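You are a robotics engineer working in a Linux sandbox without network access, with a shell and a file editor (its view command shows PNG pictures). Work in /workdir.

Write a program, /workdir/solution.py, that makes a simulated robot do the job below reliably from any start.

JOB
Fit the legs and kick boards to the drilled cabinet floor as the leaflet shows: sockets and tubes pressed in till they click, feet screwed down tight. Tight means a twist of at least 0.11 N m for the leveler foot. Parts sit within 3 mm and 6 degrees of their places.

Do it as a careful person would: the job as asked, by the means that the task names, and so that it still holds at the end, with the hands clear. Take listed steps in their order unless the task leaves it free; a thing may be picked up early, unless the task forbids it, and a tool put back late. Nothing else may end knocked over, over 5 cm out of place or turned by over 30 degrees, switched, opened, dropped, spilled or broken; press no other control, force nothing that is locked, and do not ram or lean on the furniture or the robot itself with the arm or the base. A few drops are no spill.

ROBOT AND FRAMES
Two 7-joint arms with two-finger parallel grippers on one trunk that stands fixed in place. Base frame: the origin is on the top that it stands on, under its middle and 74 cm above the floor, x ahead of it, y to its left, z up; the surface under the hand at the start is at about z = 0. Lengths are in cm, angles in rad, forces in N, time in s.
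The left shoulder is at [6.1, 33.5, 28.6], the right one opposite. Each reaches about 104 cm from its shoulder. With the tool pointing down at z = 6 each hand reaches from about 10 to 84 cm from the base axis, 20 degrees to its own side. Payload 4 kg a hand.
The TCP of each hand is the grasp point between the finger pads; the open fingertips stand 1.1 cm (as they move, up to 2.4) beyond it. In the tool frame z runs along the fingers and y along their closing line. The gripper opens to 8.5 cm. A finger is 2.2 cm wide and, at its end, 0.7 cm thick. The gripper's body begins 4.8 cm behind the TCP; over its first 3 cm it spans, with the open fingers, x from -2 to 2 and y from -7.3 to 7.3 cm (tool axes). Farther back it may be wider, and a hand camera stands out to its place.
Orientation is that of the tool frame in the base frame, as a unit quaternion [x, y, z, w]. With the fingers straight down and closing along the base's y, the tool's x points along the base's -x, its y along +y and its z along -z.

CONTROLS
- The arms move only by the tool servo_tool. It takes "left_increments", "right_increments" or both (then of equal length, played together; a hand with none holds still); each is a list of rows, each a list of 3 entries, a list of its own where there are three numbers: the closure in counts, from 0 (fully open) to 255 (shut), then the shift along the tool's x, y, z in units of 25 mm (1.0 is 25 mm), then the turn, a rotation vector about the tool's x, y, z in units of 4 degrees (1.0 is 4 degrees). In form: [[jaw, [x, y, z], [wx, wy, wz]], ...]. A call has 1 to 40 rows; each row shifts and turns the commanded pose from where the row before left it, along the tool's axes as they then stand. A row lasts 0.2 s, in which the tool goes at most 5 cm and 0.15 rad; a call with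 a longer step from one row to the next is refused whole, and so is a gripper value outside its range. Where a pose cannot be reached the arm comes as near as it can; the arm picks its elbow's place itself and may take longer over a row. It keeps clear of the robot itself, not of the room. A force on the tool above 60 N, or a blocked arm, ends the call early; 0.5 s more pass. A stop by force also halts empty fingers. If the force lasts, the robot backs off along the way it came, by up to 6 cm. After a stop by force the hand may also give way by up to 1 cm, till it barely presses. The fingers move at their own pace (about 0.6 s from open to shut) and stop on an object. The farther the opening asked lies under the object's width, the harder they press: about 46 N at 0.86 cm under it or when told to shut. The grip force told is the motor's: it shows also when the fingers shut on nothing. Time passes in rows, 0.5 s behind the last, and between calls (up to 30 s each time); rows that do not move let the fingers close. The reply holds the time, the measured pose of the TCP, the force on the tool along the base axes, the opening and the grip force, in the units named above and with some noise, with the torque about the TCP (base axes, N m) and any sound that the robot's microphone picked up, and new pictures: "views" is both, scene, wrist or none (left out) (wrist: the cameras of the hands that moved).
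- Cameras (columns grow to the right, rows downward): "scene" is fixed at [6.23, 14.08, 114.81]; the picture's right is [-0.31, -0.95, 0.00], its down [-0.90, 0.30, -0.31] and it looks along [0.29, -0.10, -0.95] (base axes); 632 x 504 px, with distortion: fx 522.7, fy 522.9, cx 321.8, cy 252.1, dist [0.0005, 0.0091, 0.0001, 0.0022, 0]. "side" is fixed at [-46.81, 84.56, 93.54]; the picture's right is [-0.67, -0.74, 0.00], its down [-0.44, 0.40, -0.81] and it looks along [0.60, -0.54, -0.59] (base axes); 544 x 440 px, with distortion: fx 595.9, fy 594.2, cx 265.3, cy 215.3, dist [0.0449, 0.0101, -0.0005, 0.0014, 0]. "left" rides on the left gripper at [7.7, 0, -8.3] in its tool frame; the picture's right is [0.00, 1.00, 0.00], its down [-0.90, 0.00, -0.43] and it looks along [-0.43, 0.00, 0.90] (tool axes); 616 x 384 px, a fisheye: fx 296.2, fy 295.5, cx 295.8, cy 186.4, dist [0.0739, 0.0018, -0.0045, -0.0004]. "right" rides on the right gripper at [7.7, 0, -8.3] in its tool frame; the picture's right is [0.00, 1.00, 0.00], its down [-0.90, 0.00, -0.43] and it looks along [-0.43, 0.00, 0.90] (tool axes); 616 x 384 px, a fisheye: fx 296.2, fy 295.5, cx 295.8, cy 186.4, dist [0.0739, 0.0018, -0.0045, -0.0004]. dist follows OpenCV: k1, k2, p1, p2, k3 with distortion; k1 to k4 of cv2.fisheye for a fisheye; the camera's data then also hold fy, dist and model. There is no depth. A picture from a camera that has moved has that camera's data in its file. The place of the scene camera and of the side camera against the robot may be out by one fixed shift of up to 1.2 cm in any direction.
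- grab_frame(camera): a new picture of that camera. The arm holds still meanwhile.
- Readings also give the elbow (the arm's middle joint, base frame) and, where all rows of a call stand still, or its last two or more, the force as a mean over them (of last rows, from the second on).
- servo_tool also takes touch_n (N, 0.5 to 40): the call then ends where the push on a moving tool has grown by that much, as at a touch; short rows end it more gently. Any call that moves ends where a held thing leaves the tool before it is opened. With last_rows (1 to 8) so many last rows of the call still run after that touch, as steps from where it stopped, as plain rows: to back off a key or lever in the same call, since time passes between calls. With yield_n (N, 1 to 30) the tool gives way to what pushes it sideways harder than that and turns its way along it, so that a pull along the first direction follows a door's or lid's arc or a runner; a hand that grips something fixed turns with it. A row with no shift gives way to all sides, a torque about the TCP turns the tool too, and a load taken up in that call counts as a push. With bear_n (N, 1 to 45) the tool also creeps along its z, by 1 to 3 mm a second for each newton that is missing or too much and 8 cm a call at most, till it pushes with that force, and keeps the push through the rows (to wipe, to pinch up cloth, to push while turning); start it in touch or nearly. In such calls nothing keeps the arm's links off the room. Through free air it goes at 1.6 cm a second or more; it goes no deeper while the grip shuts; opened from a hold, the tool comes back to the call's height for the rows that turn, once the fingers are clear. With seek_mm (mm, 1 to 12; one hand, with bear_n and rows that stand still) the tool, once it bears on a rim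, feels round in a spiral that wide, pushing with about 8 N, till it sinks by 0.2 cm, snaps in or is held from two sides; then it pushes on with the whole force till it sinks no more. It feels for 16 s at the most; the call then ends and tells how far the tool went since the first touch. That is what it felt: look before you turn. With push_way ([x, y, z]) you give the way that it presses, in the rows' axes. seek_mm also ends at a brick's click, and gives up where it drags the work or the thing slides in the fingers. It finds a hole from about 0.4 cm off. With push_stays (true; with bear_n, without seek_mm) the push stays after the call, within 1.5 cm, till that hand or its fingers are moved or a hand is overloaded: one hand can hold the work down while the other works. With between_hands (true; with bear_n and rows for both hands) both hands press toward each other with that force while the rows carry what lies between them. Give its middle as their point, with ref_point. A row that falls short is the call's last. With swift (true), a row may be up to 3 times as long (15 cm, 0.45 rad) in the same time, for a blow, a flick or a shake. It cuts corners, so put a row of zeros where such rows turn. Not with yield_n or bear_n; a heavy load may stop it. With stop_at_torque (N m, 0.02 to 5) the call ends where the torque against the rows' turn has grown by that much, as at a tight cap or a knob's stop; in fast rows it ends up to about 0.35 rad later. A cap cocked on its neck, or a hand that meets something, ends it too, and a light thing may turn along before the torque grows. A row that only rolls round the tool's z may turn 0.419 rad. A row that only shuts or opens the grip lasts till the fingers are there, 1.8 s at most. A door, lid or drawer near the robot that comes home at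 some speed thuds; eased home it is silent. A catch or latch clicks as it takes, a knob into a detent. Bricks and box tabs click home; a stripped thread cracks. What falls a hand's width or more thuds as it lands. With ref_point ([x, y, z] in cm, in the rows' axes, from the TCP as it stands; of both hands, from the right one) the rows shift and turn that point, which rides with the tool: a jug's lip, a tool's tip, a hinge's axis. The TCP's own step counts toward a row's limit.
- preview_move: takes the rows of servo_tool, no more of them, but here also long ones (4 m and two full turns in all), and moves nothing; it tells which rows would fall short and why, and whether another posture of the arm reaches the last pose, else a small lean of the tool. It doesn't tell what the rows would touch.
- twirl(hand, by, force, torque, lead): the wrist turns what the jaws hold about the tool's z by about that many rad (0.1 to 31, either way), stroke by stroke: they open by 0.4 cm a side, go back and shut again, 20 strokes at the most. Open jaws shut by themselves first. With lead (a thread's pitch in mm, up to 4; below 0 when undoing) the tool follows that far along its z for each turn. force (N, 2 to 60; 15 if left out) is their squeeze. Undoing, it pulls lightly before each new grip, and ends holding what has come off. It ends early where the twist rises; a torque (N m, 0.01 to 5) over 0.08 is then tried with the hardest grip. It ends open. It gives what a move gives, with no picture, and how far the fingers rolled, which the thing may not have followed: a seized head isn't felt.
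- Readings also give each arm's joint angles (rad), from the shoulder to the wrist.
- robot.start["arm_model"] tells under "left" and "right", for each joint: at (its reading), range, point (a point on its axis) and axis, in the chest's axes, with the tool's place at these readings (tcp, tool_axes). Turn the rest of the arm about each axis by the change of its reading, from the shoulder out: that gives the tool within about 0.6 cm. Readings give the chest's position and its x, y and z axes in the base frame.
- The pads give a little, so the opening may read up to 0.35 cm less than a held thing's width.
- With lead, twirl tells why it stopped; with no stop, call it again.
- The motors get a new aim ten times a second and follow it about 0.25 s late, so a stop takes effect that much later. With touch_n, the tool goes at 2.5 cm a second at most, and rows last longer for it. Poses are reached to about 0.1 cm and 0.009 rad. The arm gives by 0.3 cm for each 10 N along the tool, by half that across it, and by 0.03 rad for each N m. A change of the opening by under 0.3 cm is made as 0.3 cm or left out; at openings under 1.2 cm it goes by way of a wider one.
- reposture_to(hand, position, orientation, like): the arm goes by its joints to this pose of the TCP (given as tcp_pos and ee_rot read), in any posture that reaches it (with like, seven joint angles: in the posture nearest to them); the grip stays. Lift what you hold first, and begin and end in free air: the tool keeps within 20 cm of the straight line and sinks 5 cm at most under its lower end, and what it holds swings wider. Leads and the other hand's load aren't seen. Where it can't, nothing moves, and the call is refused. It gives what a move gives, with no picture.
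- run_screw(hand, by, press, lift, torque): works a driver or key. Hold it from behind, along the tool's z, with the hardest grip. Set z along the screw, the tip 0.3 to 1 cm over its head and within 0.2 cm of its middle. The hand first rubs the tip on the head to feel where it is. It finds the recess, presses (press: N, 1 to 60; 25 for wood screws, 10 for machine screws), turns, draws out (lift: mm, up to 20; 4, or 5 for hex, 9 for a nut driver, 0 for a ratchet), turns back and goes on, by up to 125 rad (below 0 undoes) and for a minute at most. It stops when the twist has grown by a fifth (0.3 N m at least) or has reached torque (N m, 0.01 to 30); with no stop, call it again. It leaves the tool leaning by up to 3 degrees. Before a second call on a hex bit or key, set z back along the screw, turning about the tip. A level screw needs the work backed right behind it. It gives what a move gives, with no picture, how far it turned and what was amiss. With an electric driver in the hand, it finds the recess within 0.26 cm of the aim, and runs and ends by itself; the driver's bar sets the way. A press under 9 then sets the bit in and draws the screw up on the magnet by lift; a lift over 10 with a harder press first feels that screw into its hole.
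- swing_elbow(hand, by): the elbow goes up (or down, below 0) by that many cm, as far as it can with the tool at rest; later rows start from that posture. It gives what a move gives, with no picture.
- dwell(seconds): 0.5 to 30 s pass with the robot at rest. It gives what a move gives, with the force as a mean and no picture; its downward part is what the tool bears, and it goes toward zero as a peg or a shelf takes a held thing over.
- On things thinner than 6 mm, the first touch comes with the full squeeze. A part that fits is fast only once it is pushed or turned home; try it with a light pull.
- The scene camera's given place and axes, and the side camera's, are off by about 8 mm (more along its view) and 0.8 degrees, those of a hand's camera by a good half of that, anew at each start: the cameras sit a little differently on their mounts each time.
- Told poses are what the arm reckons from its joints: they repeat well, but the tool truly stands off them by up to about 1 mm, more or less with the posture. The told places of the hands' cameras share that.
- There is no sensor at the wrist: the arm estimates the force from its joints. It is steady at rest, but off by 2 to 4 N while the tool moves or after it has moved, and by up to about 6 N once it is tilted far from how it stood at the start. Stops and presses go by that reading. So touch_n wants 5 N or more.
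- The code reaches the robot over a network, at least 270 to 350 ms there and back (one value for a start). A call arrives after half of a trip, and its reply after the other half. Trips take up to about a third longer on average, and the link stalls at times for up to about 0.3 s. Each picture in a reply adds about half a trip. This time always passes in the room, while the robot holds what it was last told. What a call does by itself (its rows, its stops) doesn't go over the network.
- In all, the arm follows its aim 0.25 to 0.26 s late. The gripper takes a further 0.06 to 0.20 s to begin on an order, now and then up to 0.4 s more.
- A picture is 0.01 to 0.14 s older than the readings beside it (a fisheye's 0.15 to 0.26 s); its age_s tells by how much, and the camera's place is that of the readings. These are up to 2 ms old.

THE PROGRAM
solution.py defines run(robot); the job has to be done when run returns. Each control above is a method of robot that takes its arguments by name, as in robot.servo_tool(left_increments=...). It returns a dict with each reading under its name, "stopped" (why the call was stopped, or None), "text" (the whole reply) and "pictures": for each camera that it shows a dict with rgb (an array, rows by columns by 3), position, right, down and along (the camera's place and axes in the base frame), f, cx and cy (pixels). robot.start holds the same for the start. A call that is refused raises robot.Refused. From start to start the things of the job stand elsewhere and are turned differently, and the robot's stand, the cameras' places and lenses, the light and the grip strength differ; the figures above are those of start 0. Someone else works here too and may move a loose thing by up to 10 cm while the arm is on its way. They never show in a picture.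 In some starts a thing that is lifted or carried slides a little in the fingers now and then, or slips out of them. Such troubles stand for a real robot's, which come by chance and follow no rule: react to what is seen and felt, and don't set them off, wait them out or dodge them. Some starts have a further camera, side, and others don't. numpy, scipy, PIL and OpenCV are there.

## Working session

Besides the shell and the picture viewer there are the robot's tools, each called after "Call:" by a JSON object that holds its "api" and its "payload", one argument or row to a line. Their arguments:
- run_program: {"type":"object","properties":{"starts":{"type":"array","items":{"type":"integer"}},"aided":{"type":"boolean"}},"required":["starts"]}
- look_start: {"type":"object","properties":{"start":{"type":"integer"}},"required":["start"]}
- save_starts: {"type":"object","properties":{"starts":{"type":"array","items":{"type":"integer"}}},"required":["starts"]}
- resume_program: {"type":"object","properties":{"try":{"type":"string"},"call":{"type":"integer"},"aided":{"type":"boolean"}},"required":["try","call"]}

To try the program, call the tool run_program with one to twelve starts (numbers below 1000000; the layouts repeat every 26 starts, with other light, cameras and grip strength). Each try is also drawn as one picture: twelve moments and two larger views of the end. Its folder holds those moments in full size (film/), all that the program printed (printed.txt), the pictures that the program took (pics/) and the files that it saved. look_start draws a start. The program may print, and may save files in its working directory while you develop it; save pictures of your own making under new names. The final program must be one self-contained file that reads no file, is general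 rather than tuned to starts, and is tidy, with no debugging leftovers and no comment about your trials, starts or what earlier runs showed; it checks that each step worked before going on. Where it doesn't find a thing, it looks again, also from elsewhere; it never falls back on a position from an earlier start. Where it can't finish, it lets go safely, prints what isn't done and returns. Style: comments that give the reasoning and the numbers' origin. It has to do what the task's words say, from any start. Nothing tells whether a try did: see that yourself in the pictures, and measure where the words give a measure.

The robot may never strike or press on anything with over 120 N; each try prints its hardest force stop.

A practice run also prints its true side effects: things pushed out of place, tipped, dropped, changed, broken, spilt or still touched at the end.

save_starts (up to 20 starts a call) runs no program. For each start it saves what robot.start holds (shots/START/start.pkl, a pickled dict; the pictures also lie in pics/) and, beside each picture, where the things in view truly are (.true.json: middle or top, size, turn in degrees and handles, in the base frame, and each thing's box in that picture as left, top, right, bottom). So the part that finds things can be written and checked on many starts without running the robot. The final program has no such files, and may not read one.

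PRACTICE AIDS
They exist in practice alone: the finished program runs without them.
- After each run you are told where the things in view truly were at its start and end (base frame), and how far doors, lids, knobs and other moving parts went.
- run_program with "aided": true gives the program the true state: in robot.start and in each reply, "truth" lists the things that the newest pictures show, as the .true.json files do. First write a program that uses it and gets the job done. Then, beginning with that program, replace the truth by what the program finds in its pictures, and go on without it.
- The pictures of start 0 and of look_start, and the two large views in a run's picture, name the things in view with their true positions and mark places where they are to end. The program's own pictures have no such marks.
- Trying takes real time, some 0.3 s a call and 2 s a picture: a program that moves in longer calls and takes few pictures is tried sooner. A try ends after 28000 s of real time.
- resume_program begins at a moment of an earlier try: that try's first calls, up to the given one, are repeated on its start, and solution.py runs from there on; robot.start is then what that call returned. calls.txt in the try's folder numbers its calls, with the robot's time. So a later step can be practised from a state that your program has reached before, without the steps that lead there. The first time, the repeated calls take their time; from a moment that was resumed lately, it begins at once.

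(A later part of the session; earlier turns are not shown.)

Call:
{"api": "run_program", "payload": {
  "starts": [650,651,653,654,657,659,660,662,669,670,672,675],
  "aided": false
}}

```text
start 650: the program ran to its end; ended at 1536 s after 458 calls; force stops 0; side effects: none; picture: runs/036_start650/film.png
truly, at the start (base frame, cm): drilled cabinet floor middle [26.2, 2.4, 0.9], turned 88.0 degrees; long kick board middle [35.4, 45.5, 4.5], turned -36.0 degrees; short kick board middle [37.5, 30.2, 4.5], turned 180.0 degrees; corner connector middle [36.9, 23.8, 4.5], turned -124.0 degrees; leveler socket middle [25.3, -22.6, 2.2], turned 46.0 degrees; leveler socket middle [35.7, -42.6, 2.1], turned 89.0 degrees; leveler socket middle [41.8, -19.5, 2.3], turned -90.0 degrees; leveler socket middle [50.4, -19.5, 2.3], turned -90.0 degrees; leveler tube middle [5.1, -20.8, 1.4], turned -64.0 degrees; leveler tube middle [45.8, 0.2, 1.4], turned 138.0 degrees; leveler tube middle [45.9, -41.3, 1.4], turned -36.0 degrees; leveler tube middle [53.8, -31.4, 4.6], turned 49.0 degrees; leveler foot middle [55.0, -39.9, 1.7], turned -107.0 degrees; leveler foot middle [45.2, -30.8, 1.7], turned 144.0 degrees; leveler foot middle [8.2, -10.1, 1.7], turned -164.0 degrees; leveler foot middle [24.5, -47.3, 1.7], turned 69.0 degrees
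truly, at the end (base frame, cm): drilled cabinet floor middle [26.2, 2.2, 0.9], turned 88.0 degrees; long kick board middle [35.3, 3.0, 6.3], turned 88.0 degrees; short kick board middle [24.5, -8.9, 6.3], turned -2.0 degrees; corner connector middle [36.6, -11.3, 6.3], turned 88.0 degrees; leveler socket middle [33.4, -7.6, 2.7], turned 6.0 degrees; leveler socket middle [18.4, -7.0, 2.7], turned 161.0 degrees; leveler socket middle [19.1, 12.0, 2.7], turned 37.0 degrees; leveler socket middle [34.1, 11.4, 2.7], turned -132.0 degrees; leveler tube middle [19.1, 12.0, 6.9], turned 114.0 degrees; leveler tube middle [18.4, -7.0, 6.9], turned 28.0 degrees; leveler tube middle [34.1, 11.4, 6.9], turned -47.0 degrees; leveler tube middle [33.4, -7.6, 6.9], turned 16.0 degrees; leveler foot middle [33.4, -7.6, 11.6], turned -148.0 degrees; leveler foot middle [19.1, 12.0, 11.6], turned -171.0 degrees; leveler foot middle [34.1, 11.4, 11.6], turned -76.0 degrees; leveler foot middle [18.4, -7.0, 11.6], turned 132.0 degrees
Setback: the left arm finds no free way.
Setback: a tube has slipped out of the fingers.
All parts are fitted.

start 651: the program ran to its end; ended at 1429 s after 435 calls; force stops 0; side effects: none; picture: runs/036_start651/film.png
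truly, at the start (base frame, cm): drilled cabinet floor middle [36.4, 7.0, 0.9], turned -93.0 degrees; long kick board middle [41.6, 49.2, 4.5], turned 39.0 degrees; short kick board middle [43.4, 29.2, 4.5], turned 4.0 degrees; corner connector middle [18.8, 20.6, 4.5], turned -137.0 degrees; leveler socket middle [12.5, -10.3, 2.1], turned -115.0 degrees; leveler socket middle [33.2, -19.5, 2.3], turned -90.0 degrees; leveler socket middle [41.8, -19.5, 2.3], turned -90.0 degrees; leveler socket middle [50.4, -19.5, 2.3], turned -90.0 degrees; leveler tube middle [12.0, 3.6, 1.4], turned 23.0 degrees; leveler tube middle [1.9, -11.9, 1.4], turned 35.0 degrees; leveler tube middle [17.2, -40.4, 1.4], turned 23.0 degrees; leveler tube middle [29.8, -44.5, 1.4], turned 19.0 degrees; leveler foot middle [12.3, -22.0, 1.7], turned -3.0 degrees; leveler foot middle [48.5, -46.2, 1.7], turned -115.0 degrees; leveler foot middle [25.8, -24.2, 1.7], turned 178.0 degrees; leveler foot middle [42.9, -38.5, 1.8], turned 176.0 degrees
truly, at the end (base frame, cm): drilled cabinet floor middle [37.2, 7.4, 0.9], turned -93.0 degrees; long kick board middle [28.1, 6.7, 6.3], turned -93.0 degrees; short kick board middle [39.0, 18.3, 6.3], turned 177.0 degrees; corner connector middle [27.0, 20.9, 6.3], turned -93.0 degrees; leveler socket middle [29.2, -1.7, 2.7], turned -131.0 degrees; leveler socket middle [44.2, -2.6, 2.7], turned -105.0 degrees; leveler socket middle [30.3, 17.3, 2.7], turned -90.0 degrees; leveler socket middle [45.3, 16.4, 2.7], turned -1.0 degrees; leveler tube middle [29.2, -1.7, 6.9], turned 131.0 degrees; leveler tube middle [30.3, 17.3, 6.9], turned -20.0 degrees; leveler tube middle [45.3, 16.4, 6.9], turned -63.0 degrees; leveler tube middle [44.2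, -2.6, 6.9], turned -63.0 degrees; leveler foot middle [30.3, 17.3, 11.6], turned -52.0 degrees; leveler foot middle [45.3, 16.4, 11.6], turned -91.0 degrees; leveler foot middle [44.2, -2.6, 11.6], turned -137.0 degrees; leveler foot middle [29.2, -1.7, 11.6], turned -80.0 degrees
Setback: a foot is not where it was.
All parts are fitted.

start 653: the program ran to its end; ended at 1684 s after 525 calls; force stops 0; side effects: none; picture: runs/036_start653/film.png
truly, at the start (base frame, cm): drilled cabinet floor middle [36.8, -0.9, 0.9], turned -84.0 degrees; long kick board middle [35.5, 48.4, 4.5], turned -42.0 degrees; short kick board middle [38.7, 28.5, 4.5], turned 18.0 degrees; corner connector middle [16.6, 23.7, 4.5], turned 9.0 degrees; leveler socket middle [43.3, -22.6, 2.3], turned 76.0 degrees; leveler socket middle [7.1, -9.4, 2.1], turned 90.0 degrees; leveler socket middle [55.7, -26.1, 2.1], turned -105.0 degrees; leveler socket middle [42.9, -46.8, 2.1], turned -29.0 degrees; leveler tube middle [22.7, -45.7, 1.4], turned -15.0 degrees; leveler tube middle [17.0, -33.4, 1.4], turned 134.0 degrees; leveler tube middle [15.5, -39.3, 4.6], turned -117.0 degrees; leveler tube middle [43.1, -38.7, 1.4], turned -180.0 degrees; leveler foot middle [27.0, -31.2, 1.7], turned 95.0 degrees; leveler foot middle [33.2, -35.0, 1.9], turned -90.0 degrees; leveler foot middle [32.9, -46.2, 1.7], turned 28.0 degrees; leveler foot middle [50.4, -35.0, 1.9], turned -90.0 degrees
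truly, at the end (base frame, cm): drilled cabinet floor middle [36.6, -1.0, 0.9], turned -84.0 degrees; long kick board middle [27.7, -3.0, 6.3], turned -85.0 degrees; short kick board middle [36.6, 10.2, 6.3], turned -174.0 degrees; corner connector middle [24.4, 10.9, 6.3], turned -84.0 degrees; leveler socket middle [44.9, -9.7, 2.7], turned 57.0 degrees; leveler socket middle [30.0, -11.2, 2.7], turned 132.0 degrees; leveler socket middle [43.1, 9.2, 2.7], turned -49.0 degrees; leveler socket middle [28.2, 7.8, 2.7], turned 59.0 degrees; leveler tube middle [44.9, -9.7, 6.9], turned -53.0 degrees; leveler tube middle [28.2, 7.8, 6.9], turned -35.0 degrees; leveler tube middle [30.0, -11.2, 6.9], turned -126.0 degrees; leveler tube middle [43.1, 9.2, 6.9], turned 160.0 degrees; leveler foot middle [44.9, -9.7, 11.6], turned 112.0 degrees; leveler foot middle [30.0, -11.2, 11.6], turned -57.0 degrees; leveler foot middle [28.2, 7.8, 11.6], turned 142.0 degrees; leveler foot middle [43.1, 9.2, 11.6], turned -110.0 degrees
Setback: a socket has slipped out of the fingers.
Setback: a socket is not where it was.
All parts are fitted.

start 654: the program ran to its end; ended at 1659 s after 505 calls; force stops 0; side effects: none; picture: runs/036_start654/film.png
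truly, at the start (base frame, cm): drilled cabinet floor middle [36.0, 20.1, 0.9], turned -90.0 degrees; long kick board middle [33.0, 55.8, 4.5], turned -41.0 degrees; short kick board middle [37.5, 40.2, 4.5], turned 180.0 degrees; corner connector middle [16.0, 20.5, 4.5], turned -70.0 degrees; leveler socket middle [8.3, -23.4, 2.1], turned 12.0 degrees; leveler socket middle [16.6, -33.0, 2.1], turned -40.0 degrees; leveler socket middle [47.4, -3.8, 2.1], turned 177.0 degrees; leveler socket middle [55.3, -17.9, 2.1], turned -14.0 degrees; leveler tube middle [36.7, -34.4, 1.4], turned -138.0 degrees; leveler tube middle [29.9, -13.7, 1.4], turned -180.0 degrees; leveler tube middle [10.6, 3.7, 1.4], turned -56.0 degrees; leveler tube middle [9.9, -12.1, 1.4], turned 98.0 degrees; leveler foot middle [44.2, -32.4, 1.7], turned -99.0 degrees; leveler foot middle [33.2, -25.0, 1.9], turned -90.0 degrees; leveler foot middle [41.8, -25.0, 1.9], turned -90.0 degrees; leveler foot middle [54.0, -35.1, 1.7], turned 89.0 degrees
truly, at the end (base frame, cm): drilled cabinet floor middle [35.9, 19.9, 0.9], turned -90.0 degrees; long kick board middle [26.8, 18.6, 6.3], turned -90.0 degrees; short kick board middle [37.0, 31.0, 6.3], turned -180.0 degrees; corner connector middle [24.9, 32.9, 6.3], turned -90.0 degrees; leveler socket middle [28.4, 29.4, 2.7], turned -78.0 degrees; leveler socket middle [43.4, 29.4, 2.7], turned -73.0 degrees; leveler socket middle [43.4, 10.4, 2.7], turned 177.0 degrees; leveler socket middle [28.4, 10.4, 2.7], turned 117.0 degrees; leveler tube middle [43.4, 10.4, 6.9], turned -60.0 degrees; leveler tube middle [28.4, 29.4, 6.9], turned -52.0 degrees; leveler tube middle [28.4, 10.4, 6.9], turned -85.0 degrees; leveler tube middle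 [43.4, 29.4, 6.9], turned -80.0 degrees; leveler foot middle [28.4, 29.4, 11.6], turned -112.0 degrees; leveler foot middle [28.4, 10.4, 11.6], turned -72.0 degrees; leveler foot middle [43.4, 29.4, 11.6], turned 77.0 degrees; leveler foot middle [43.4, 10.4, 11.6], turned -157.0 degrees
Setback: a tube has slipped out of the fingers.
Setback: a tube has slipped out of the fingers.
All parts are fitted.

start 657: the program ran to its end; ended at 1487 s after 466 calls; force stops 0; side effects: none; picture: runs/036_start657/film.png
truly, at the start (base frame, cm): drilled cabinet floor middle [29.0, -7.0, 0.9], turned -2.0 degrees; long kick board middle [31.9, 37.0, 4.5], turned -143.0 degrees; short kick board middle [37.5, 20.2, 4.5], turned 180.0 degrees; corner connector middle [43.7, 12.8, 4.5], turned 17.0 degrees; leveler socket middle [30.8, -57.2, 2.1], turned 167.0 degrees; leveler socket middle [33.2, -29.5, 2.3], turned -90.0 degrees; leveler socket middle [41.8, -29.5, 2.3], turned -90.0 degrees; leveler socket middle [50.4, -29.5, 2.3], turned -90.0 degrees; leveler tube middle [18.9, -36.0, 1.4], turned 56.0 degrees; leveler tube middle [20.4, -41.7, 4.6], turned 92.0 degrees; leveler tube middle [16.9, -28.1, 1.4], turned 134.0 degrees; leveler tube middle [50.4, -37.5, 4.6], turned -90.0 degrees; leveler foot middle [55.2, -57.2, 1.7], turned -114.0 degrees; leveler foot middle [33.4, -40.8, 1.7], turned -65.0 degrees; leveler foot middle [44.5, -55.3, 1.7], turned 62.0 degrees; leveler foot middle [50.4, -45.0, 1.9], turned -90.0 degrees
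truly, at the end (base frame, cm): drilled cabinet floor middle [28.6, -6.8, 0.9], turned -4.0 degrees; long kick board middle [29.0, -15.9, 6.3], turned -4.0 degrees; short kick board middle [17.6, -4.8, 6.3], turned -94.0 degrees; corner connector middle [14.8, -16.8, 6.3], turned -4.0 degrees; leveler socket middle [19.6, 1.4, 2.7], turned 73.0 degrees; leveler socket middle [37.5, -15.0, 2.7], turned -144.0 degrees; leveler socket middle [18.5, -13.6, 2.7], turned 154.0 degrees; leveler socket middle [38.6, 0.0, 2.7], turned -47.0 degrees; leveler tube middle [38.6, 0.0, 6.9], turned -121.0 degrees; leveler tube middle [19.6, 1.4, 6.9], turned 72.0 degrees; leveler tube middle [18.5, -13.6, 6.9], turned 146.0 degrees; leveler tube middle [37.5, -15.0, 6.9], turned 10.0 degrees; leveler foot middle [37.5, -15.0, 11.6], turned -69.0 degrees; leveler foot middle [18.5, -13.6, 11.6], turned 40.0 degrees; leveler foot middle [38.6, 0.0, 11.6], turned 146.0 degrees; leveler foot middle [19.6, 1.4, 11.6], turned -61.0 degrees
Setback: a long board has slipped out of the fingers.
All parts are fitted.

start 659: the program ran to its end; ended at 1375 s after 417 calls; force stops 0; side effects: none; picture: runs/036_start659/film.png
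truly, at the start (base frame, cm): drilled cabinet floor middle [32.2, 21.4, 0.9], turned -79.0 degrees; long kick board middle [32.5, 54.7, 4.5], turned 180.0 degrees; short kick board middle [32.5, 45.2, 4.5], turned 180.0 degrees; corner connector middle [8.4, 16.4, 4.5], turned 133.0 degrees; leveler socket middle [19.6, -4.5, 2.3], turned -90.0 degrees; leveler socket middle [5.1, -14.5, 2.1], turned -91.0 degrees; leveler socket middle [36.8, -4.5, 2.3], turned -90.0 degrees; leveler socket middle [45.4, -4.5, 2.3], turned -90.0 degrees; leveler tube middle [28.7, -8.5, 4.6], turned 103.0 degrees; leveler tube middle [49.2, -26.3, 1.4], turned -52.0 degrees; leveler tube middle [35.5, -29.7, 1.4], turned 173.0 degrees; leveler tube middle [45.4, -12.5, 4.6], turned -90.0 degrees; leveler foot middle [12.4, -23.0, 1.7], turned -165.0 degrees; leveler foot middle [8.8, 6.1, 1.7], turned -45.0 degrees; leveler foot middle [29.7, -16.2, 1.7], turned -133.0 degrees; leveler foot middle [24.3, -32.8, 1.7], turned -101.0 degrees
truly, at the end (base frame, cm): drilled cabinet floor middle [32.0, 21.3, 0.9], turned -77.0 degrees; long kick board middle [23.4, 18.1, 6.3], turned -77.0 degrees; short kick board middle [30.7, 32.3, 6.3], turned -167.0 degrees; corner connector middle [18.4, 31.5, 6.3], turned -78.0 degrees; leveler socket middle [26.8, 10.3, 2.7], turned 180.0 degrees; leveler socket middle [37.2, 32.2, 2.7], turned -47.0 degrees; leveler socket middle [22.6, 28.9, 2.7], turned 178.0 degrees; leveler socket middle [41.4, 13.7, 2.7], turned -81.0 degrees; leveler tube middle [22.6, 28.9, 6.9], turned 130.0 degrees; leveler tube middle [26.8, 10.3, 6.9], turned -61.0 degrees; leveler tube middle [37.2, 32.2, 6.9], turned 42.0 degrees; leveler tube middle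 [41.4, 13.7, 6.9], turned -32.0 degrees; leveler foot middle [22.6, 28.9, 11.6], turned 142.0 degrees; leveler foot middle [26.8, 10.3, 11.6], turned -12.0 degrees; leveler foot middle [41.4, 13.7, 11.6], turned -60.0 degrees; leveler foot middle [37.2, 32.2, 11.6], turned -85.0 degrees
All parts are fitted.

start 660: the program ran to its end; ended at 1370 s after 425 calls; force stops 0; side effects: none; picture: runs/036_start660/film.png
truly, at the start (base frame, cm): drilled cabinet floor middle [37.9, 5.1, 0.9], turned -95.0 degrees; long kick board middle [47.9, 41.6, 4.5], turned -4.0 degrees; short kick board middle [40.1, 29.9, 4.5], turned 15.0 degrees; corner connector middle [11.2, 7.2, 4.5], turned -107.0 degrees; leveler socket middle [16.1, -12.0, 2.1], turned -26.0 degrees; leveler socket middle [33.2, -19.5, 2.3], turned -90.0 degrees; leveler socket middle [25.3, -24.4, 2.2], turned 13.0 degrees; leveler socket middle [45.5, -22.7, 2.3], turned -71.0 degrees; leveler tube middle [3.7, -16.9, 1.4], turned 74.0 degrees; leveler tube middle [18.6, -1.5, 1.4], turned -78.0 degrees; leveler tube middle [33.6, -49.1, 1.4], turned 42.0 degrees; leveler tube middle [56.0, -28.4, 1.4], turned -10.0 degrees; leveler foot middle [23.7, -45.7, 1.7], turned 81.0 degrees; leveler foot middle [44.9, -44.2, 1.7], turned -176.0 degrees; leveler foot middle [18.4, -36.1, 1.7], turned -163.0 degrees; leveler foot middle [55.0, -38.2, 1.7], turned -89.0 degrees
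truly, at the end (base frame, cm): drilled cabinet floor middle [37.6, 5.2, 0.9], turned -94.0 degrees; long kick board middle [28.5, 4.7, 6.3], turned -94.0 degrees; short kick board middle [39.5, 16.1, 6.3], turned 176.0 degrees; corner connector middle [27.6, 18.9, 6.3], turned -94.0 degrees; leveler socket middle [29.4, -3.8, 2.7], turned 13.0 degrees; leveler socket middle [44.4, -4.8, 2.7], turned -44.0 degrees; leveler socket middle [30.8, 15.2, 2.7], turned 12.0 degrees; leveler socket middle [45.7, 14.1, 2.7], turned -52.0 degrees; leveler tube middle [45.7, 14.1, 6.9], turned 95.0 degrees; leveler tube middle [44.4, -4.8, 6.9], turned -138.0 degrees; leveler tube middle [29.4, -3.8, 6.9], turned -34.0 degrees; leveler tube middle [30.8, 15.2, 6.9], turned 26.0 degrees; leveler foot middle [29.4, -3.8, 11.6], turned 53.0 degrees; leveler foot middle [30.8, 15.2, 11.6], turned -166.0 degrees; leveler foot middle [44.4, -4.8, 11.6], turned 168.0 degrees; leveler foot middle [45.7, 14.1, 11.6], turned 16.0 degrees
Setback: a tube does not show in the fingers as it was taken.
All parts are fitted.

start 662: the program ran to its end; ended at 1435 s after 434 calls; force stops 0; side effects: none; picture: runs/036_start662/film.png
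truly, at the start (base frame, cm): drilled cabinet floor middle [31.6, 6.5, 0.9], turned -85.0 degrees; long kick board middle [31.1, 49.1, 4.5], turned -44.0 degrees; short kick board middle [32.5, 30.2, 4.5], turned 180.0 degrees; corner connector middle [10.9, 19.1, 4.5], turned 37.0 degrees; leveler socket middle [22.3, -15.1, 2.1], turned -5.0 degrees; leveler socket middle [16.0, -45.8, 2.1], turned 62.0 degrees; leveler socket middle [36.8, -19.5, 2.3], turned -90.0 degrees; leveler socket middle [36.9, -27.7, 2.3], turned -167.0 degrees; leveler tube middle [19.6, -27.5, 4.6], turned -90.0 degrees; leveler tube middle [12.6, -15.7, 1.4], turned -2.0 degrees; leveler tube middle [44.3, -45.3, 1.4], turned -28.0 degrees; leveler tube middle [45.4, -27.5, 4.6], turned -90.0 degrees; leveler foot middle [11.3, -1.5, 1.7], turned -157.0 degrees; leveler foot middle [15.4, -35.6, 1.8], turned 91.0 degrees; leveler foot middle [-0.1, -22.9, 1.7], turned 157.0 degrees; leveler foot middle [35.9, -39.7, 1.7], turned -28.0 degrees
truly, at the end (base frame, cm): drilled cabinet floor middle [31.2, 6.5, 0.9], turned -84.0 degrees; long kick board middle [22.3, 4.4, 6.3], turned -84.0 degrees; short kick board middle [31.2, 17.5, 6.3], turned -174.0 degrees; corner connector middle [18.9, 18.2, 6.3], turned -85.0 degrees; leveler socket middle [37.7, 16.7, 2.7], turned 7.0 degrees; leveler socket middle [24.7, -3.8, 2.7], turned -37.0 degrees; leveler socket middle [22.7, 15.1, 2.7], turned 81.0 degrees; leveler socket middle [39.6, -2.2, 2.7], turned -132.0 degrees; leveler tube middle [37.7, 16.7, 6.9], turned -24.0 degrees; leveler tube middle [22.7, 15.1, 6.9], turned -100.0 degrees; leveler tube middle [24.7, -3.8, 6.9], turned -9.0 degrees; leveler tube middle [39.6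, -2.2, 6.9], turned -69.0 degrees; leveler foot middle [37.7, 16.7, 11.6], turned -164.0 degrees; leveler foot middle [24.7, -3.8, 11.6], turned 46.0 degrees; leveler foot middle [39.6, -2.2, 11.6], turned -119.0 degrees; leveler foot middle [22.7, 15.1, 11.6], turned 72.0 degrees
Setback: a tube is not where it was.
All parts are fitted.

start 669: the program ran to its end; ended at 1424 s after 430 calls; force stops 0; side effects: none; picture: runs/036_start669/film.png
truly, at the start (base frame, cm): drilled cabinet floor middle [33.1, 8.9, 0.9], turned 99.0 degrees; long kick board middle [32.1, 38.5, 4.5], turned 5.0 degrees; short kick board middle [32.5, 30.2, 4.5], turned 180.0 degrees; corner connector middle [41.9, 51.3, 4.5], turned 156.0 degrees; leveler socket middle [17.4, -14.3, 2.1], turned 91.0 degrees; leveler socket middle [28.4, -24.5, 2.2], turned 45.0 degrees; leveler socket middle [0.4, -22.9, 2.1], turned -121.0 degrees; leveler socket middle [45.9, -23.5, 2.3], turned -44.0 degrees; leveler tube middle [10.8, 3.2, 1.4], turned 12.0 degrees; leveler tube middle [4.0, -8.4, 1.4], turned 12.0 degrees; leveler tube middle [36.8, -27.5, 4.6], turned -90.0 degrees; leveler tube middle [34.2, -44.8, 1.4], turned -19.0 degrees; leveler foot middle [23.8, -46.9, 1.7], turned 90.0 degrees; leveler foot middle [15.9, -42.1, 1.7], turned -161.0 degrees; leveler foot middle [36.8, -35.0, 1.9], turned -90.0 degrees; leveler foot middle [44.0, -39.5, 1.7], turned 37.0 degrees
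truly, at the end (base frame, cm): drilled cabinet floor middle [32.9, 8.7, 0.9], turned 99.0 degrees; long kick board middle [41.7, 11.2, 6.3], turned 99.0 degrees; short kick board middle [33.6, -2.4, 6.3], turned 9.0 degrees; corner connector middle [45.9, -2.5, 6.3], turned 95.0 degrees; leveler socket middle [41.8, 0.5, 2.7], turned 128.0 degrees; leveler socket middle [27.0, -1.8, 2.7], turned 58.0 degrees; leveler socket middle [24.1, 17.0, 2.7], turned 34.0 degrees; leveler socket middle [38.9, 19.3, 2.7], turned 48.0 degrees; leveler tube middle [27.0, -1.8, 6.9], turned 144.0 degrees; leveler tube middle [41.8, 0.5, 6.9], turned -112.0 degrees; leveler tube middle [38.9, 19.3, 6.9], turned -51.0 degrees; leveler tube middle [24.1, 17.0, 6.9], turned -19.0 degrees; leveler foot middle [38.9, 19.3, 11.6], turned -23.0 degrees; leveler foot middle [27.0, -1.8, 11.6], turned 158.0 degrees; leveler foot middle [24.1, 17.0, 11.6], turned -44.0 degrees; leveler foot middle [41.8, 0.5, 11.6], turned -159.0 degrees
Setback: a long board has slipped out of the fingers.
All parts are fitted.

start 670: the program ran to its end; ended at 1397 s after 415 calls; force stops 0; side effects: none; picture: runs/036_start670/film.png
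truly, at the start (base frame, cm): drilled cabinet floor middle [35.3, -5.4, 0.9], turned -83.0 degrees; long kick board middle [41.4, 39.4, 4.5], turned -87.0 degrees; short kick board middle [37.5, 20.2, 4.5], turned 180.0 degrees; corner connector middle [26.7, 27.7, 4.5], turned -158.0 degrees; leveler socket middle [24.6, -29.5, 2.3], turned -90.0 degrees; leveler socket middle [33.2, -29.5, 2.3], turned -90.0 degrees; leveler socket middle [41.8, -29.5, 2.3], turned -90.0 degrees; leveler socket middle [50.4, -29.5, 2.3], turned -90.0 degrees; leveler tube middle [54.8, -55.0, 1.4], turned 124.0 degrees; leveler tube middle [39.8, -51.3, 1.4], turned 140.0 degrees; leveler tube middle [19.0, -43.1, 1.4], turned 79.0 degrees; leveler tube middle [29.9, -49.6, 4.6], turned 69.0 degrees; leveler foot middle [12.6, -21.4, 1.7], turned -13.0 degrees; leveler foot middle [34.0, -40.7, 1.7], turned -1.0 degrees; leveler foot middle [23.8, -53.0, 1.7], turned -80.0 degrees; leveler foot middle [46.1, -50.7, 1.7], turned -150.0 degrees
truly, at the end (base frame, cm): drilled cabinet floor middle [35.1, -5.5, 0.9], turned -83.0 degrees; long kick board middle [26.2, -7.6, 6.3], turned -84.0 degrees; short kick board middle [35.0, 5.6, 6.3], turned -173.0 degrees; corner connector middle [22.7, 6.2, 6.3], turned -84.0 degrees; leveler socket middle [28.7, -15.8, 2.7], turned -91.0 degrees; leveler socket middle [26.5, 3.1, 2.7], turned 114.0 degrees; leveler socket middle [43.6, -14.0, 2.7], turned -87.0 degrees; leveler socket middle [41.4, 4.8, 2.7], turned -68.0 degrees; leveler tube middle [41.4, 4.8, 6.9], turned -61.0 degrees; leveler tube middle [26.5, 3.1, 6.9], turned -107.0 degrees; leveler tube middle [28.7, -15.8, 6.9], turned 18.0 degrees; leveler tube middle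 [43.6, -14.0, 6.9], turned 121.0 degrees; leveler foot middle [28.7, -15.8, 11.6], turned 15.0 degrees; leveler foot middle [41.4, 4.8, 11.6], turned 3.0 degrees; leveler foot middle [26.5, 3.1, 11.6], turned -20.0 degrees; leveler foot middle [43.6, -14.0, 11.6], turned -84.0 degrees
All parts are fitted.

start 672: the program ran to its end; ended at 1524 s after 521 calls; force stops 0; side effects: none; picture: runs/036_start672/film.png
truly, at the start (base frame, cm): drilled cabinet floor middle [36.4, 16.5, 0.9], turned -81.0 degrees; long kick board middle [37.5, 49.7, 4.5], turned 180.0 degrees; short kick board middle [37.5, 40.2, 4.5], turned 180.0 degrees; corner connector middle [31.1, 59.2, 4.5], turned 122.0 degrees; leveler socket middle [23.8, -31.0, 2.1], turned 160.0 degrees; leveler socket middle [33.2, -9.5, 2.3], turned -90.0 degrees; leveler socket middle [20.0, -5.6, 2.1], turned 91.0 degrees; leveler socket middle [36.7, -37.3, 2.1], turned 146.0 degrees; leveler tube middle [9.3, 13.7, 1.4], turned 61.0 degrees; leveler tube middle [50.0, -13.1, 4.6], turned 87.0 degrees; leveler tube middle [45.8, -32.2, 1.4], turned 103.0 degrees; leveler tube middle [60.8, -18.4, 1.4], turned 98.0 degrees; leveler foot middle [6.8, -9.6, 1.7], turned 92.0 degrees; leveler foot middle [55.3, -12.9, 1.7], turned -1.0 degrees; leveler foot middle [41.8, -25.0, 1.9], turned -90.0 degrees; leveler foot middle [54.4, -30.7, 1.7], turned -11.0 degrees
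truly, at the end (base frame, cm): drilled cabinet floor middle [37.9, 16.0, 0.9], turned -87.0 degrees; long kick board middle [28.9, 14.3, 6.3], turned -87.0 degrees; short kick board middle [38.5, 27.1, 6.3], turned -176.0 degrees; corner connector middle [26.2, 28.3, 6.3], turned -89.0 degrees; leveler socket middle [44.8, 25.9, 2.7], turned -78.0 degrees; leveler socket middle [45.9, 6.9, 2.7], turned 178.0 degrees; leveler socket middle [31.0, 6.0, 2.7], turned 17.0 degrees; leveler socket middle [29.8, 25.0, 2.7], turned -96.0 degrees; leveler tube middle [44.8, 25.9, 6.9], turned -43.0 degrees; leveler tube middle [45.9, 6.9, 6.9], turned 89.0 degrees; leveler tube middle [29.8, 25.0, 6.9], turned -26.0 degrees; leveler tube middle [31.0, 6.0, 6.9], turned -27.0 degrees; leveler foot middle [44.8, 25.9, 11.5], turned -118.0 degrees; leveler foot middle [29.8, 25.0, 11.6], turned -13.0 degrees; leveler foot middle [31.0, 6.0, 11.6], turned -28.0 degrees; leveler foot middle [45.9, 6.9, 11.6], turned -13.0 degrees
Setback: a socket is not where it was.
Setback: a short board does not go in.
All parts are fitted.

start 675: the program ran to its end; ended at 1422 s after 440 calls; force stops 0; side effects: none; picture: runs/036_start675/film.png
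truly, at the start (base frame, cm): drilled cabinet floor middle [38.3, 12.1, 0.9], turned -90.0 degrees; long kick board middle [37.5, 49.7, 4.5], turned 180.0 degrees; short kick board middle [40.2, 38.6, 4.5], turned 2.0 degrees; corner connector middle [15.2, 26.4, 4.5], turned -97.0 degrees; leveler socket middle [23.5, -14.4, 2.2], turned -93.0 degrees; leveler socket middle [32.6, -12.6, 2.2], turned -23.0 degrees; leveler socket middle [41.8, -9.5, 2.3], turned -90.0 degrees; leveler socket middle [50.4, -9.5, 2.3], turned -90.0 degrees; leveler tube middle [15.5, 13.5, 1.4], turned 147.0 degrees; leveler tube middle [34.4, -37.5, 1.4], turned -98.0 degrees; leveler tube middle [13.6, 2.1, 1.4], turned -23.0 degrees; leveler tube middle [65.8, -15.9, 1.4], turned -126.0 degrees; leveler foot middle [41.3, -28.3, 1.8], turned -2.0 degrees; leveler foot middle [54.2, -21.1, 1.7], turned 32.0 degrees; leveler foot middle [11.7, -8.8, 1.7], turned -124.0 degrees; leveler foot middle [12.5, -23.2, 1.7], turned -168.0 degrees
truly, at the end (base frame, cm): drilled cabinet floor middle [38.3, 12.0, 0.9], turned -91.0 degrees; long kick board middle [29.2, 11.0, 6.3], turned -91.0 degrees; short kick board middle [39.6, 23.2, 6.3], turned 179.0 degrees; corner connector middle [27.5, 25.2, 6.3], turned -90.0 degrees; leveler socket middle [30.6, 2.7, 2.7], turned -106.0 degrees; leveler socket middle [45.9, 21.4, 2.7], turned 81.0 degrees; leveler socket middle [30.9, 21.7, 2.7], turned -61.0 degrees; leveler socket middle [45.6, 2.4, 2.7], turned -49.0 degrees; leveler tube middle [30.6, 2.7, 6.9], turned -46.0 degrees; leveler tube middle [45.9, 21.4, 6.9], turned 44.0 degrees; leveler tube middle [30.9, 21.7, 6.9], turned -106.0 degrees; leveler tube middle [45.6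, 2.4, 6.9], turned -91.0 degrees; leveler foot middle [30.6, 2.7, 11.6], turned 57.0 degrees; leveler foot middle [45.9, 21.4, 11.6], turned 52.0 degrees; leveler foot middle [45.6, 2.4, 11.5], turned -51.0 degrees; leveler foot middle [30.9, 21.7, 11.6], turned 135.0 degrees
All parts are fitted.
```

```bash
cd /workdir; ls runs/036_start650; grep -n "SEATS" -A12 src/p1_shapes.py | head -50
cat > /tmp/chk.py <<'EOF'
import numpy as np
D={
650:((26.2,2.2,88),(35.3,3.0,88),(24.5,-8.9,-2),(36.6,-11.3,88),[(33.4,-7.6),(18.4,-7.0),(19.1,12.0),(34.1,11.4)]),
651:((37.2,7.4,-93),(28.1,6.7,-93),(39.0,18.3,177),(27.0,20.9,-93),[(29.2,-1.7),(44.2,-2.6),(30.3,17.3),(45.3,16.4)]),
653:((36.6,-1.0,-84),(27.7,-3.0,-85),(36.6,10.2,-174),(24.4,10.9,-84),[(44.9,-9.7),(30.0,-11.2),(43.1,9.2),(28.2,7.8)]),
654:((35.9,19.9,-90),(26.8,18.6,-90),(37.0,31.0,-180),(24.9,32.9,-90),[(28.4,29.4),(43.4,29.4),(43.4,10.4),(28.4,10.4)]),
657:((28.6,-6.8,-4),(29.0,-15.9,-4),(17.6,-4.8,-94),(14.8,-16.8,-4),[(19.6,1.4),(37.5,-15.0),(18.5,-13.6),(38.6,0.0)]),
659:((32.0,21.3,-77),(23.4,18.1,-77),(30.7,32.3,-167),(18.4,31.5,-78),[(26.8,10.3),(37.2,32.2),(22.6,28.9),(41.4,13.7)]),
660:((37.6,5.2,-94),(28.5,4.7,-94),(39.5,16.1,176),(27.6,18.9,-94),[(29.4,-3.8),(44.4,-4.8),(30.8,15.2),(45.7,14.1)]),
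662:((31.2,6.5,-84),(22.3,4.4,-84),(31.2,17.5,-174),(18.9,18.2,-85),[(37.7,16.7),(24.7,-3.8),(22.7,15.1),(39.6,-2.2)]),
669:((32.9,8.7,99),(41.7,11.2,99),(33.6,-2.4,9),(45.9,-2.5,95),[(41.8,0.5),(27.0,-1.8),(24.1,17.0),(38.9,19.3)]),
670:((35.1,-5.5,-83),(26.2,-7.6,-84),(35.0,5.6,-173),(22.7,6.2,-84),[(28.7,-15.8),(26.5,3.1),(43.6,-14.0),(41.4,4.8)]),
672:((37.9,16.0,-87),(28.9,14.3,-87),(38.5,27.1,-176),(26.2,28.3,-89),[(44.8,25.9),(45.9,6.9),(31.0,6.0),(29.8,25.0)]),
675:((38.3,12.0,-91),(29.2,11.0,-91),(39.6,23.2,179),(27.5,25.2,-90),[(30.6,2.7),(45.9,21.4),(30.9,21.7),(45.6,2.4)]),
}
for s,(f,l,sh,c,so) in D.items():
    z=np.array([complex(*p) for p in so]); m=z.mean(); r=np.exp(1j*np.radians(f[2])); loc=(z-m)/r
    H=np.sign(loc.real)*9.5+1j*np.sign(loc.imag)*7.5; a=np.angle((loc*H.conj()).sum()); r*=np.exp(1j*a); yaw=f[2]+np.degrees(a)
    L=lambda p:(complex(*p[:2])-m)/r
    w=lambda d:(d+180)%360-180
    e=[L(l)-complex(1.1,-11.45+2.35),L(sh)-complex(-13.45+2.35,1.1),L(c)-complex(-13.45+.4,-11.45+.4)]
    print(s,'holes %.2f'%np.abs((z-m)/r-H).max(),' '.join('(%+.2f %+.2f)=%.2f'%(x.real,x.imag,abs(x)) for x in e),'yaw %.1f %.1f %.1f'%(w(l[2]-yaw),w(sh[2]+90-yaw),w(c[2]-yaw)))
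EOF
python3 /tmp/chk.py
```

```text
calls.txt
film
film.png
pics
printed.txt
solution.py
195:SEATS = {
196-    "socket": [shift([x, y, 0.6]) for x, y in HOLES],
197-    "tube": [shift([x, y, 2.3]) for x, y in HOLES],
198-    "foot": [shift([x, y, 9.8]) for x, y in HOLES],
199-    "long board": [flat(1.1 + 0.12, CORNER[1], 0, FLOOR_TOP)],
200-    "short board": [flat(CORNER[0], 1.1 + 0.12, -math.pi / 2, FLOOR_TOP)],
201-    "connector": [flat(*CORNER, 0, FLOOR_TOP)],
202-}
203-
204-# How far over its seat a part first meets what it goes into or over.
205-ENTRY = {"socket": 1.2, "tube": 2.5, "long board": 6.2, "short board": 4.4, "connector": 9.0, "foot": 1.6}
206-# How far over its seat it is let go: a foot lies on the start of its thread, and the connector
207-# slides down the rest by itself, as one finger is then just over a board.
650 holes 0.03 (+0.04 +0.09)=0.10 (-0.06 +0.23)=0.23 (-0.05 +0.19)=0.20 yaw 0.2 0.2 0.2
651 holes 0.03 (+0.09 +0.00)=0.09 (+0.07 +0.01)=0.07 (+0.12 +0.02)=0.13 yaw 0.4 0.4 0.4
653 holes 0.05 (+0.07 +0.10)=0.12 (-0.02 +0.02)=0.03 (+0.07 +0.09)=0.11 yaw -0.5 0.5 0.5
654 holes 0.00 (+0.20 +0.00)=0.20 (-0.00 +0.00)=0.00 (+0.05 +0.05)=0.07 yaw 0.0 0.0 0.0
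657 holes 0.03 (+0.02 +0.06)=0.06 (+0.03 +0.09)=0.10 (+0.07 +0.07)=0.10 yaw 0.2 0.2 0.2
659 holes 0.05 (+0.09 +0.01)=0.09 (+0.06 +0.08)=0.10 (+0.06 +0.06)=0.08 yaw 0.2 0.2 -0.8
660 holes 0.04 (+0.02 +0.08)=0.08 (+0.07 +0.05)=0.08 (+0.06 +0.13)=0.14 yaw 0.1 0.1 0.1
662 holes 0.06 (+0.02 +0.06)=0.06 (+0.11 +0.08)=0.14 (+0.09 +0.06)=0.11 yaw 0.0 0.0 -1.0
669 holes 0.02 (-0.02 +0.08)=0.08 (-0.02 -0.04)=0.04 (-0.05 -0.03)=0.06 yaw 0.2 0.2 -3.8
670 holes 0.04 (-0.02 +0.06)=0.07 (+0.09 +0.14)=0.17 (+0.02 +0.14)=0.14 yaw -0.7 0.3 -0.7
672 holes 0.04 (+0.01 +0.04)=0.04 (+0.01 +0.20)=0.20 (+0.02 +0.14)=0.14 yaw -0.5 0.5 -2.5
675 holes 0.03 (+0.11 +0.07)=0.13 (-0.07 +0.06)=0.09 (+0.09 +0.07)=0.12 yaw -0.0 -0.0 1.0
```

View /workdir/runs/036_start672/film.png

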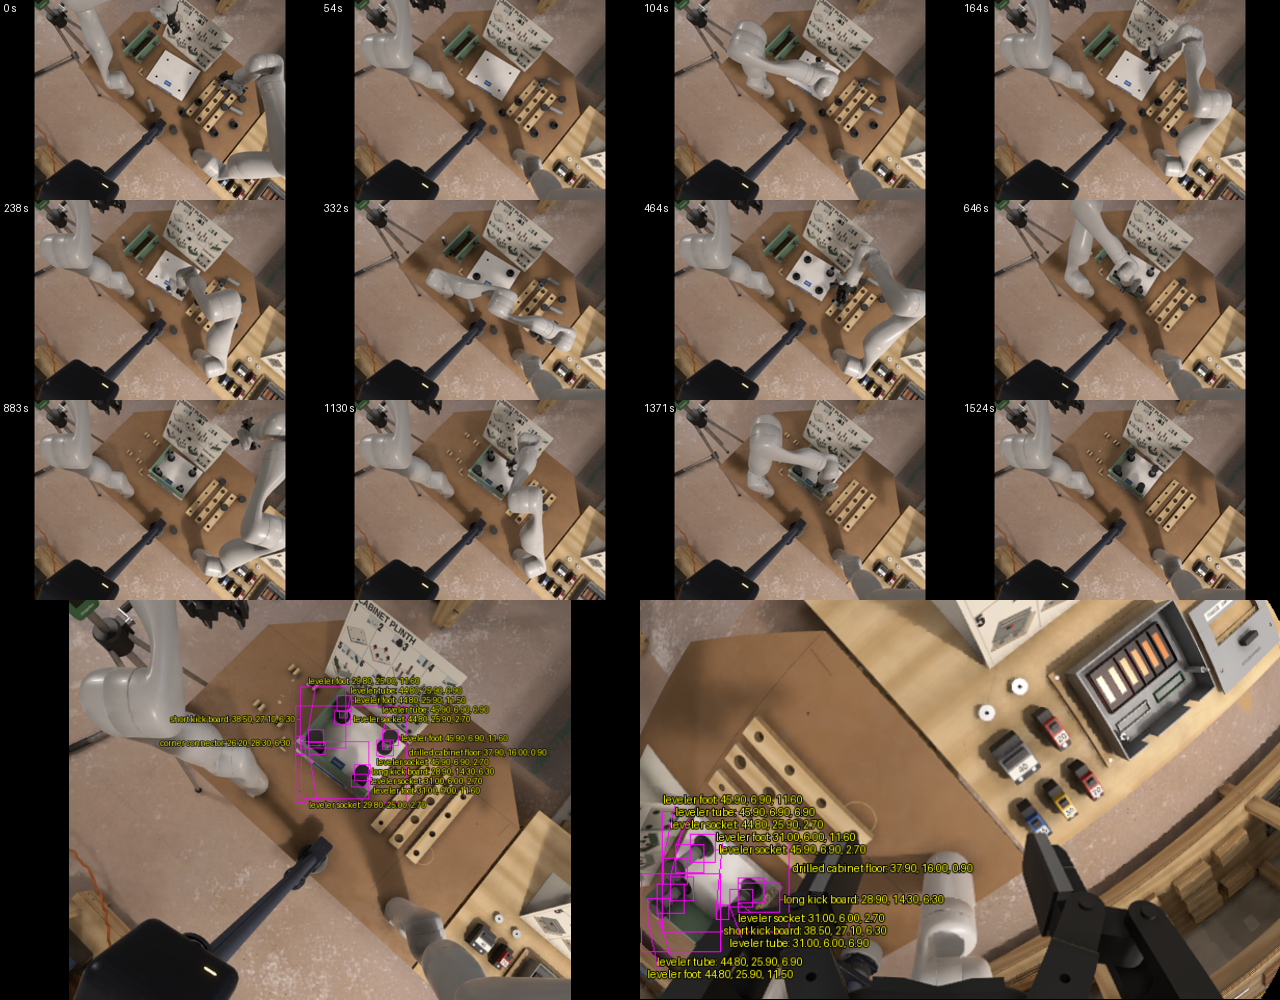

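```bash
cd /workdir; cmp solution.py runs/036_start650/solution.py && echo "same file as tried"; wc -l solution.py; grep -nE "^import|^from" solution.py; echo "--- file/truth use:"; grep -nE "open\(|pickle|truth|imwrite|imread|np\.load|np\.save|sys\.|os\.|time\.sleep" solution.py; echo "--- prints:"; grep -n "print(" solution.py; echo "--- wording:"; grep -niE "(#|\"\"\").*(trial|\bstarts\b|start [0-9]|\bruns?\b|earlier|debug|todo|layout|observed|tested)" solution.py; sed -n 1,22p solution.py; for s in 650 651 653 654 657 659 660 662 669 670 672 675; do echo "$s twirl calls $(grep -c twirl runs/036_start$s/calls.txt), tight $(grep twirl runs/036_start$s/calls.txt | grep -c '0\.18')"; done; grep twirl runs/036_start672/calls.txt | head -4 | cut -c1-250
```

```text
same file as tried
2409 solution.py
11:import collections
12:import contextlib
13:import functools
14:import itertools
15:import math
17:import cv2
18:import numpy as np
19:from scipy.ndimage import map_coordinates
20:from scipy.sparse.csgraph import dijkstra
21:from scipy.spatial.transform import Rotation
--- file/truth use:
--- prints:
1918:            print(f"Giving up: {trouble}.")
1938:                print(f"Setback: {trouble}.")
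1984:                    print(f"In clearing up: {trouble}.")
1986:        print(f"Not fitted: {', '.join(left)}." if left else "All parts are fitted.")
--- wording:
1069:        """Run a control that is meant to end at the aim.
2327:        # Run down gently, since the end of the thread comes at speed, and only then pull tight. A call
"""Fit legs and kick boards to a drilled cabinet floor with a two-armed robot.

The hand cameras find each part by its colour, and then exactly by fitting a model's edges. For each
part a grip is planned that suits both its place and its seat; one that lies awkwardly is first set
down anew or shoved free. Each step is checked by sight, touch or click, and after a setback the
robot looks again and plans anew.

The leaflet's order is kept: sockets, tubes, long board, short board with corner connector, feet.
Lengths are in cm, angles in rad, forces in N; poses are 4 x 4 matrices in the base frame.
"""
import collections
import contextlib
import functools
import itertools
import math

import cv2
import numpy as np
from scipy.ndimage import map_coordinates
from scipy.sparse.csgraph import dijkstra
from scipy.spatial.transform import Rotation

650 twirl calls 12, tight 0
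651 twirl calls 12, tight 0
653 twirl calls 12, tight 0
654 twirl calls 12, tight 0
657 twirl calls 12, tight 0
659 twirl calls 12, tight 0
660 twirl calls 12, tight 0
662 twirl calls 12, tight 0
669 twirl calls 12, tight 0
670 twirl calls 12, tight 0
672 twirl calls 12, tight 0
675 twirl calls 12, tight 0
424 988.3 s twirl
425 1012.6 s twirl
426 1024.9 s twirl
452 1130.2 s twirl
```

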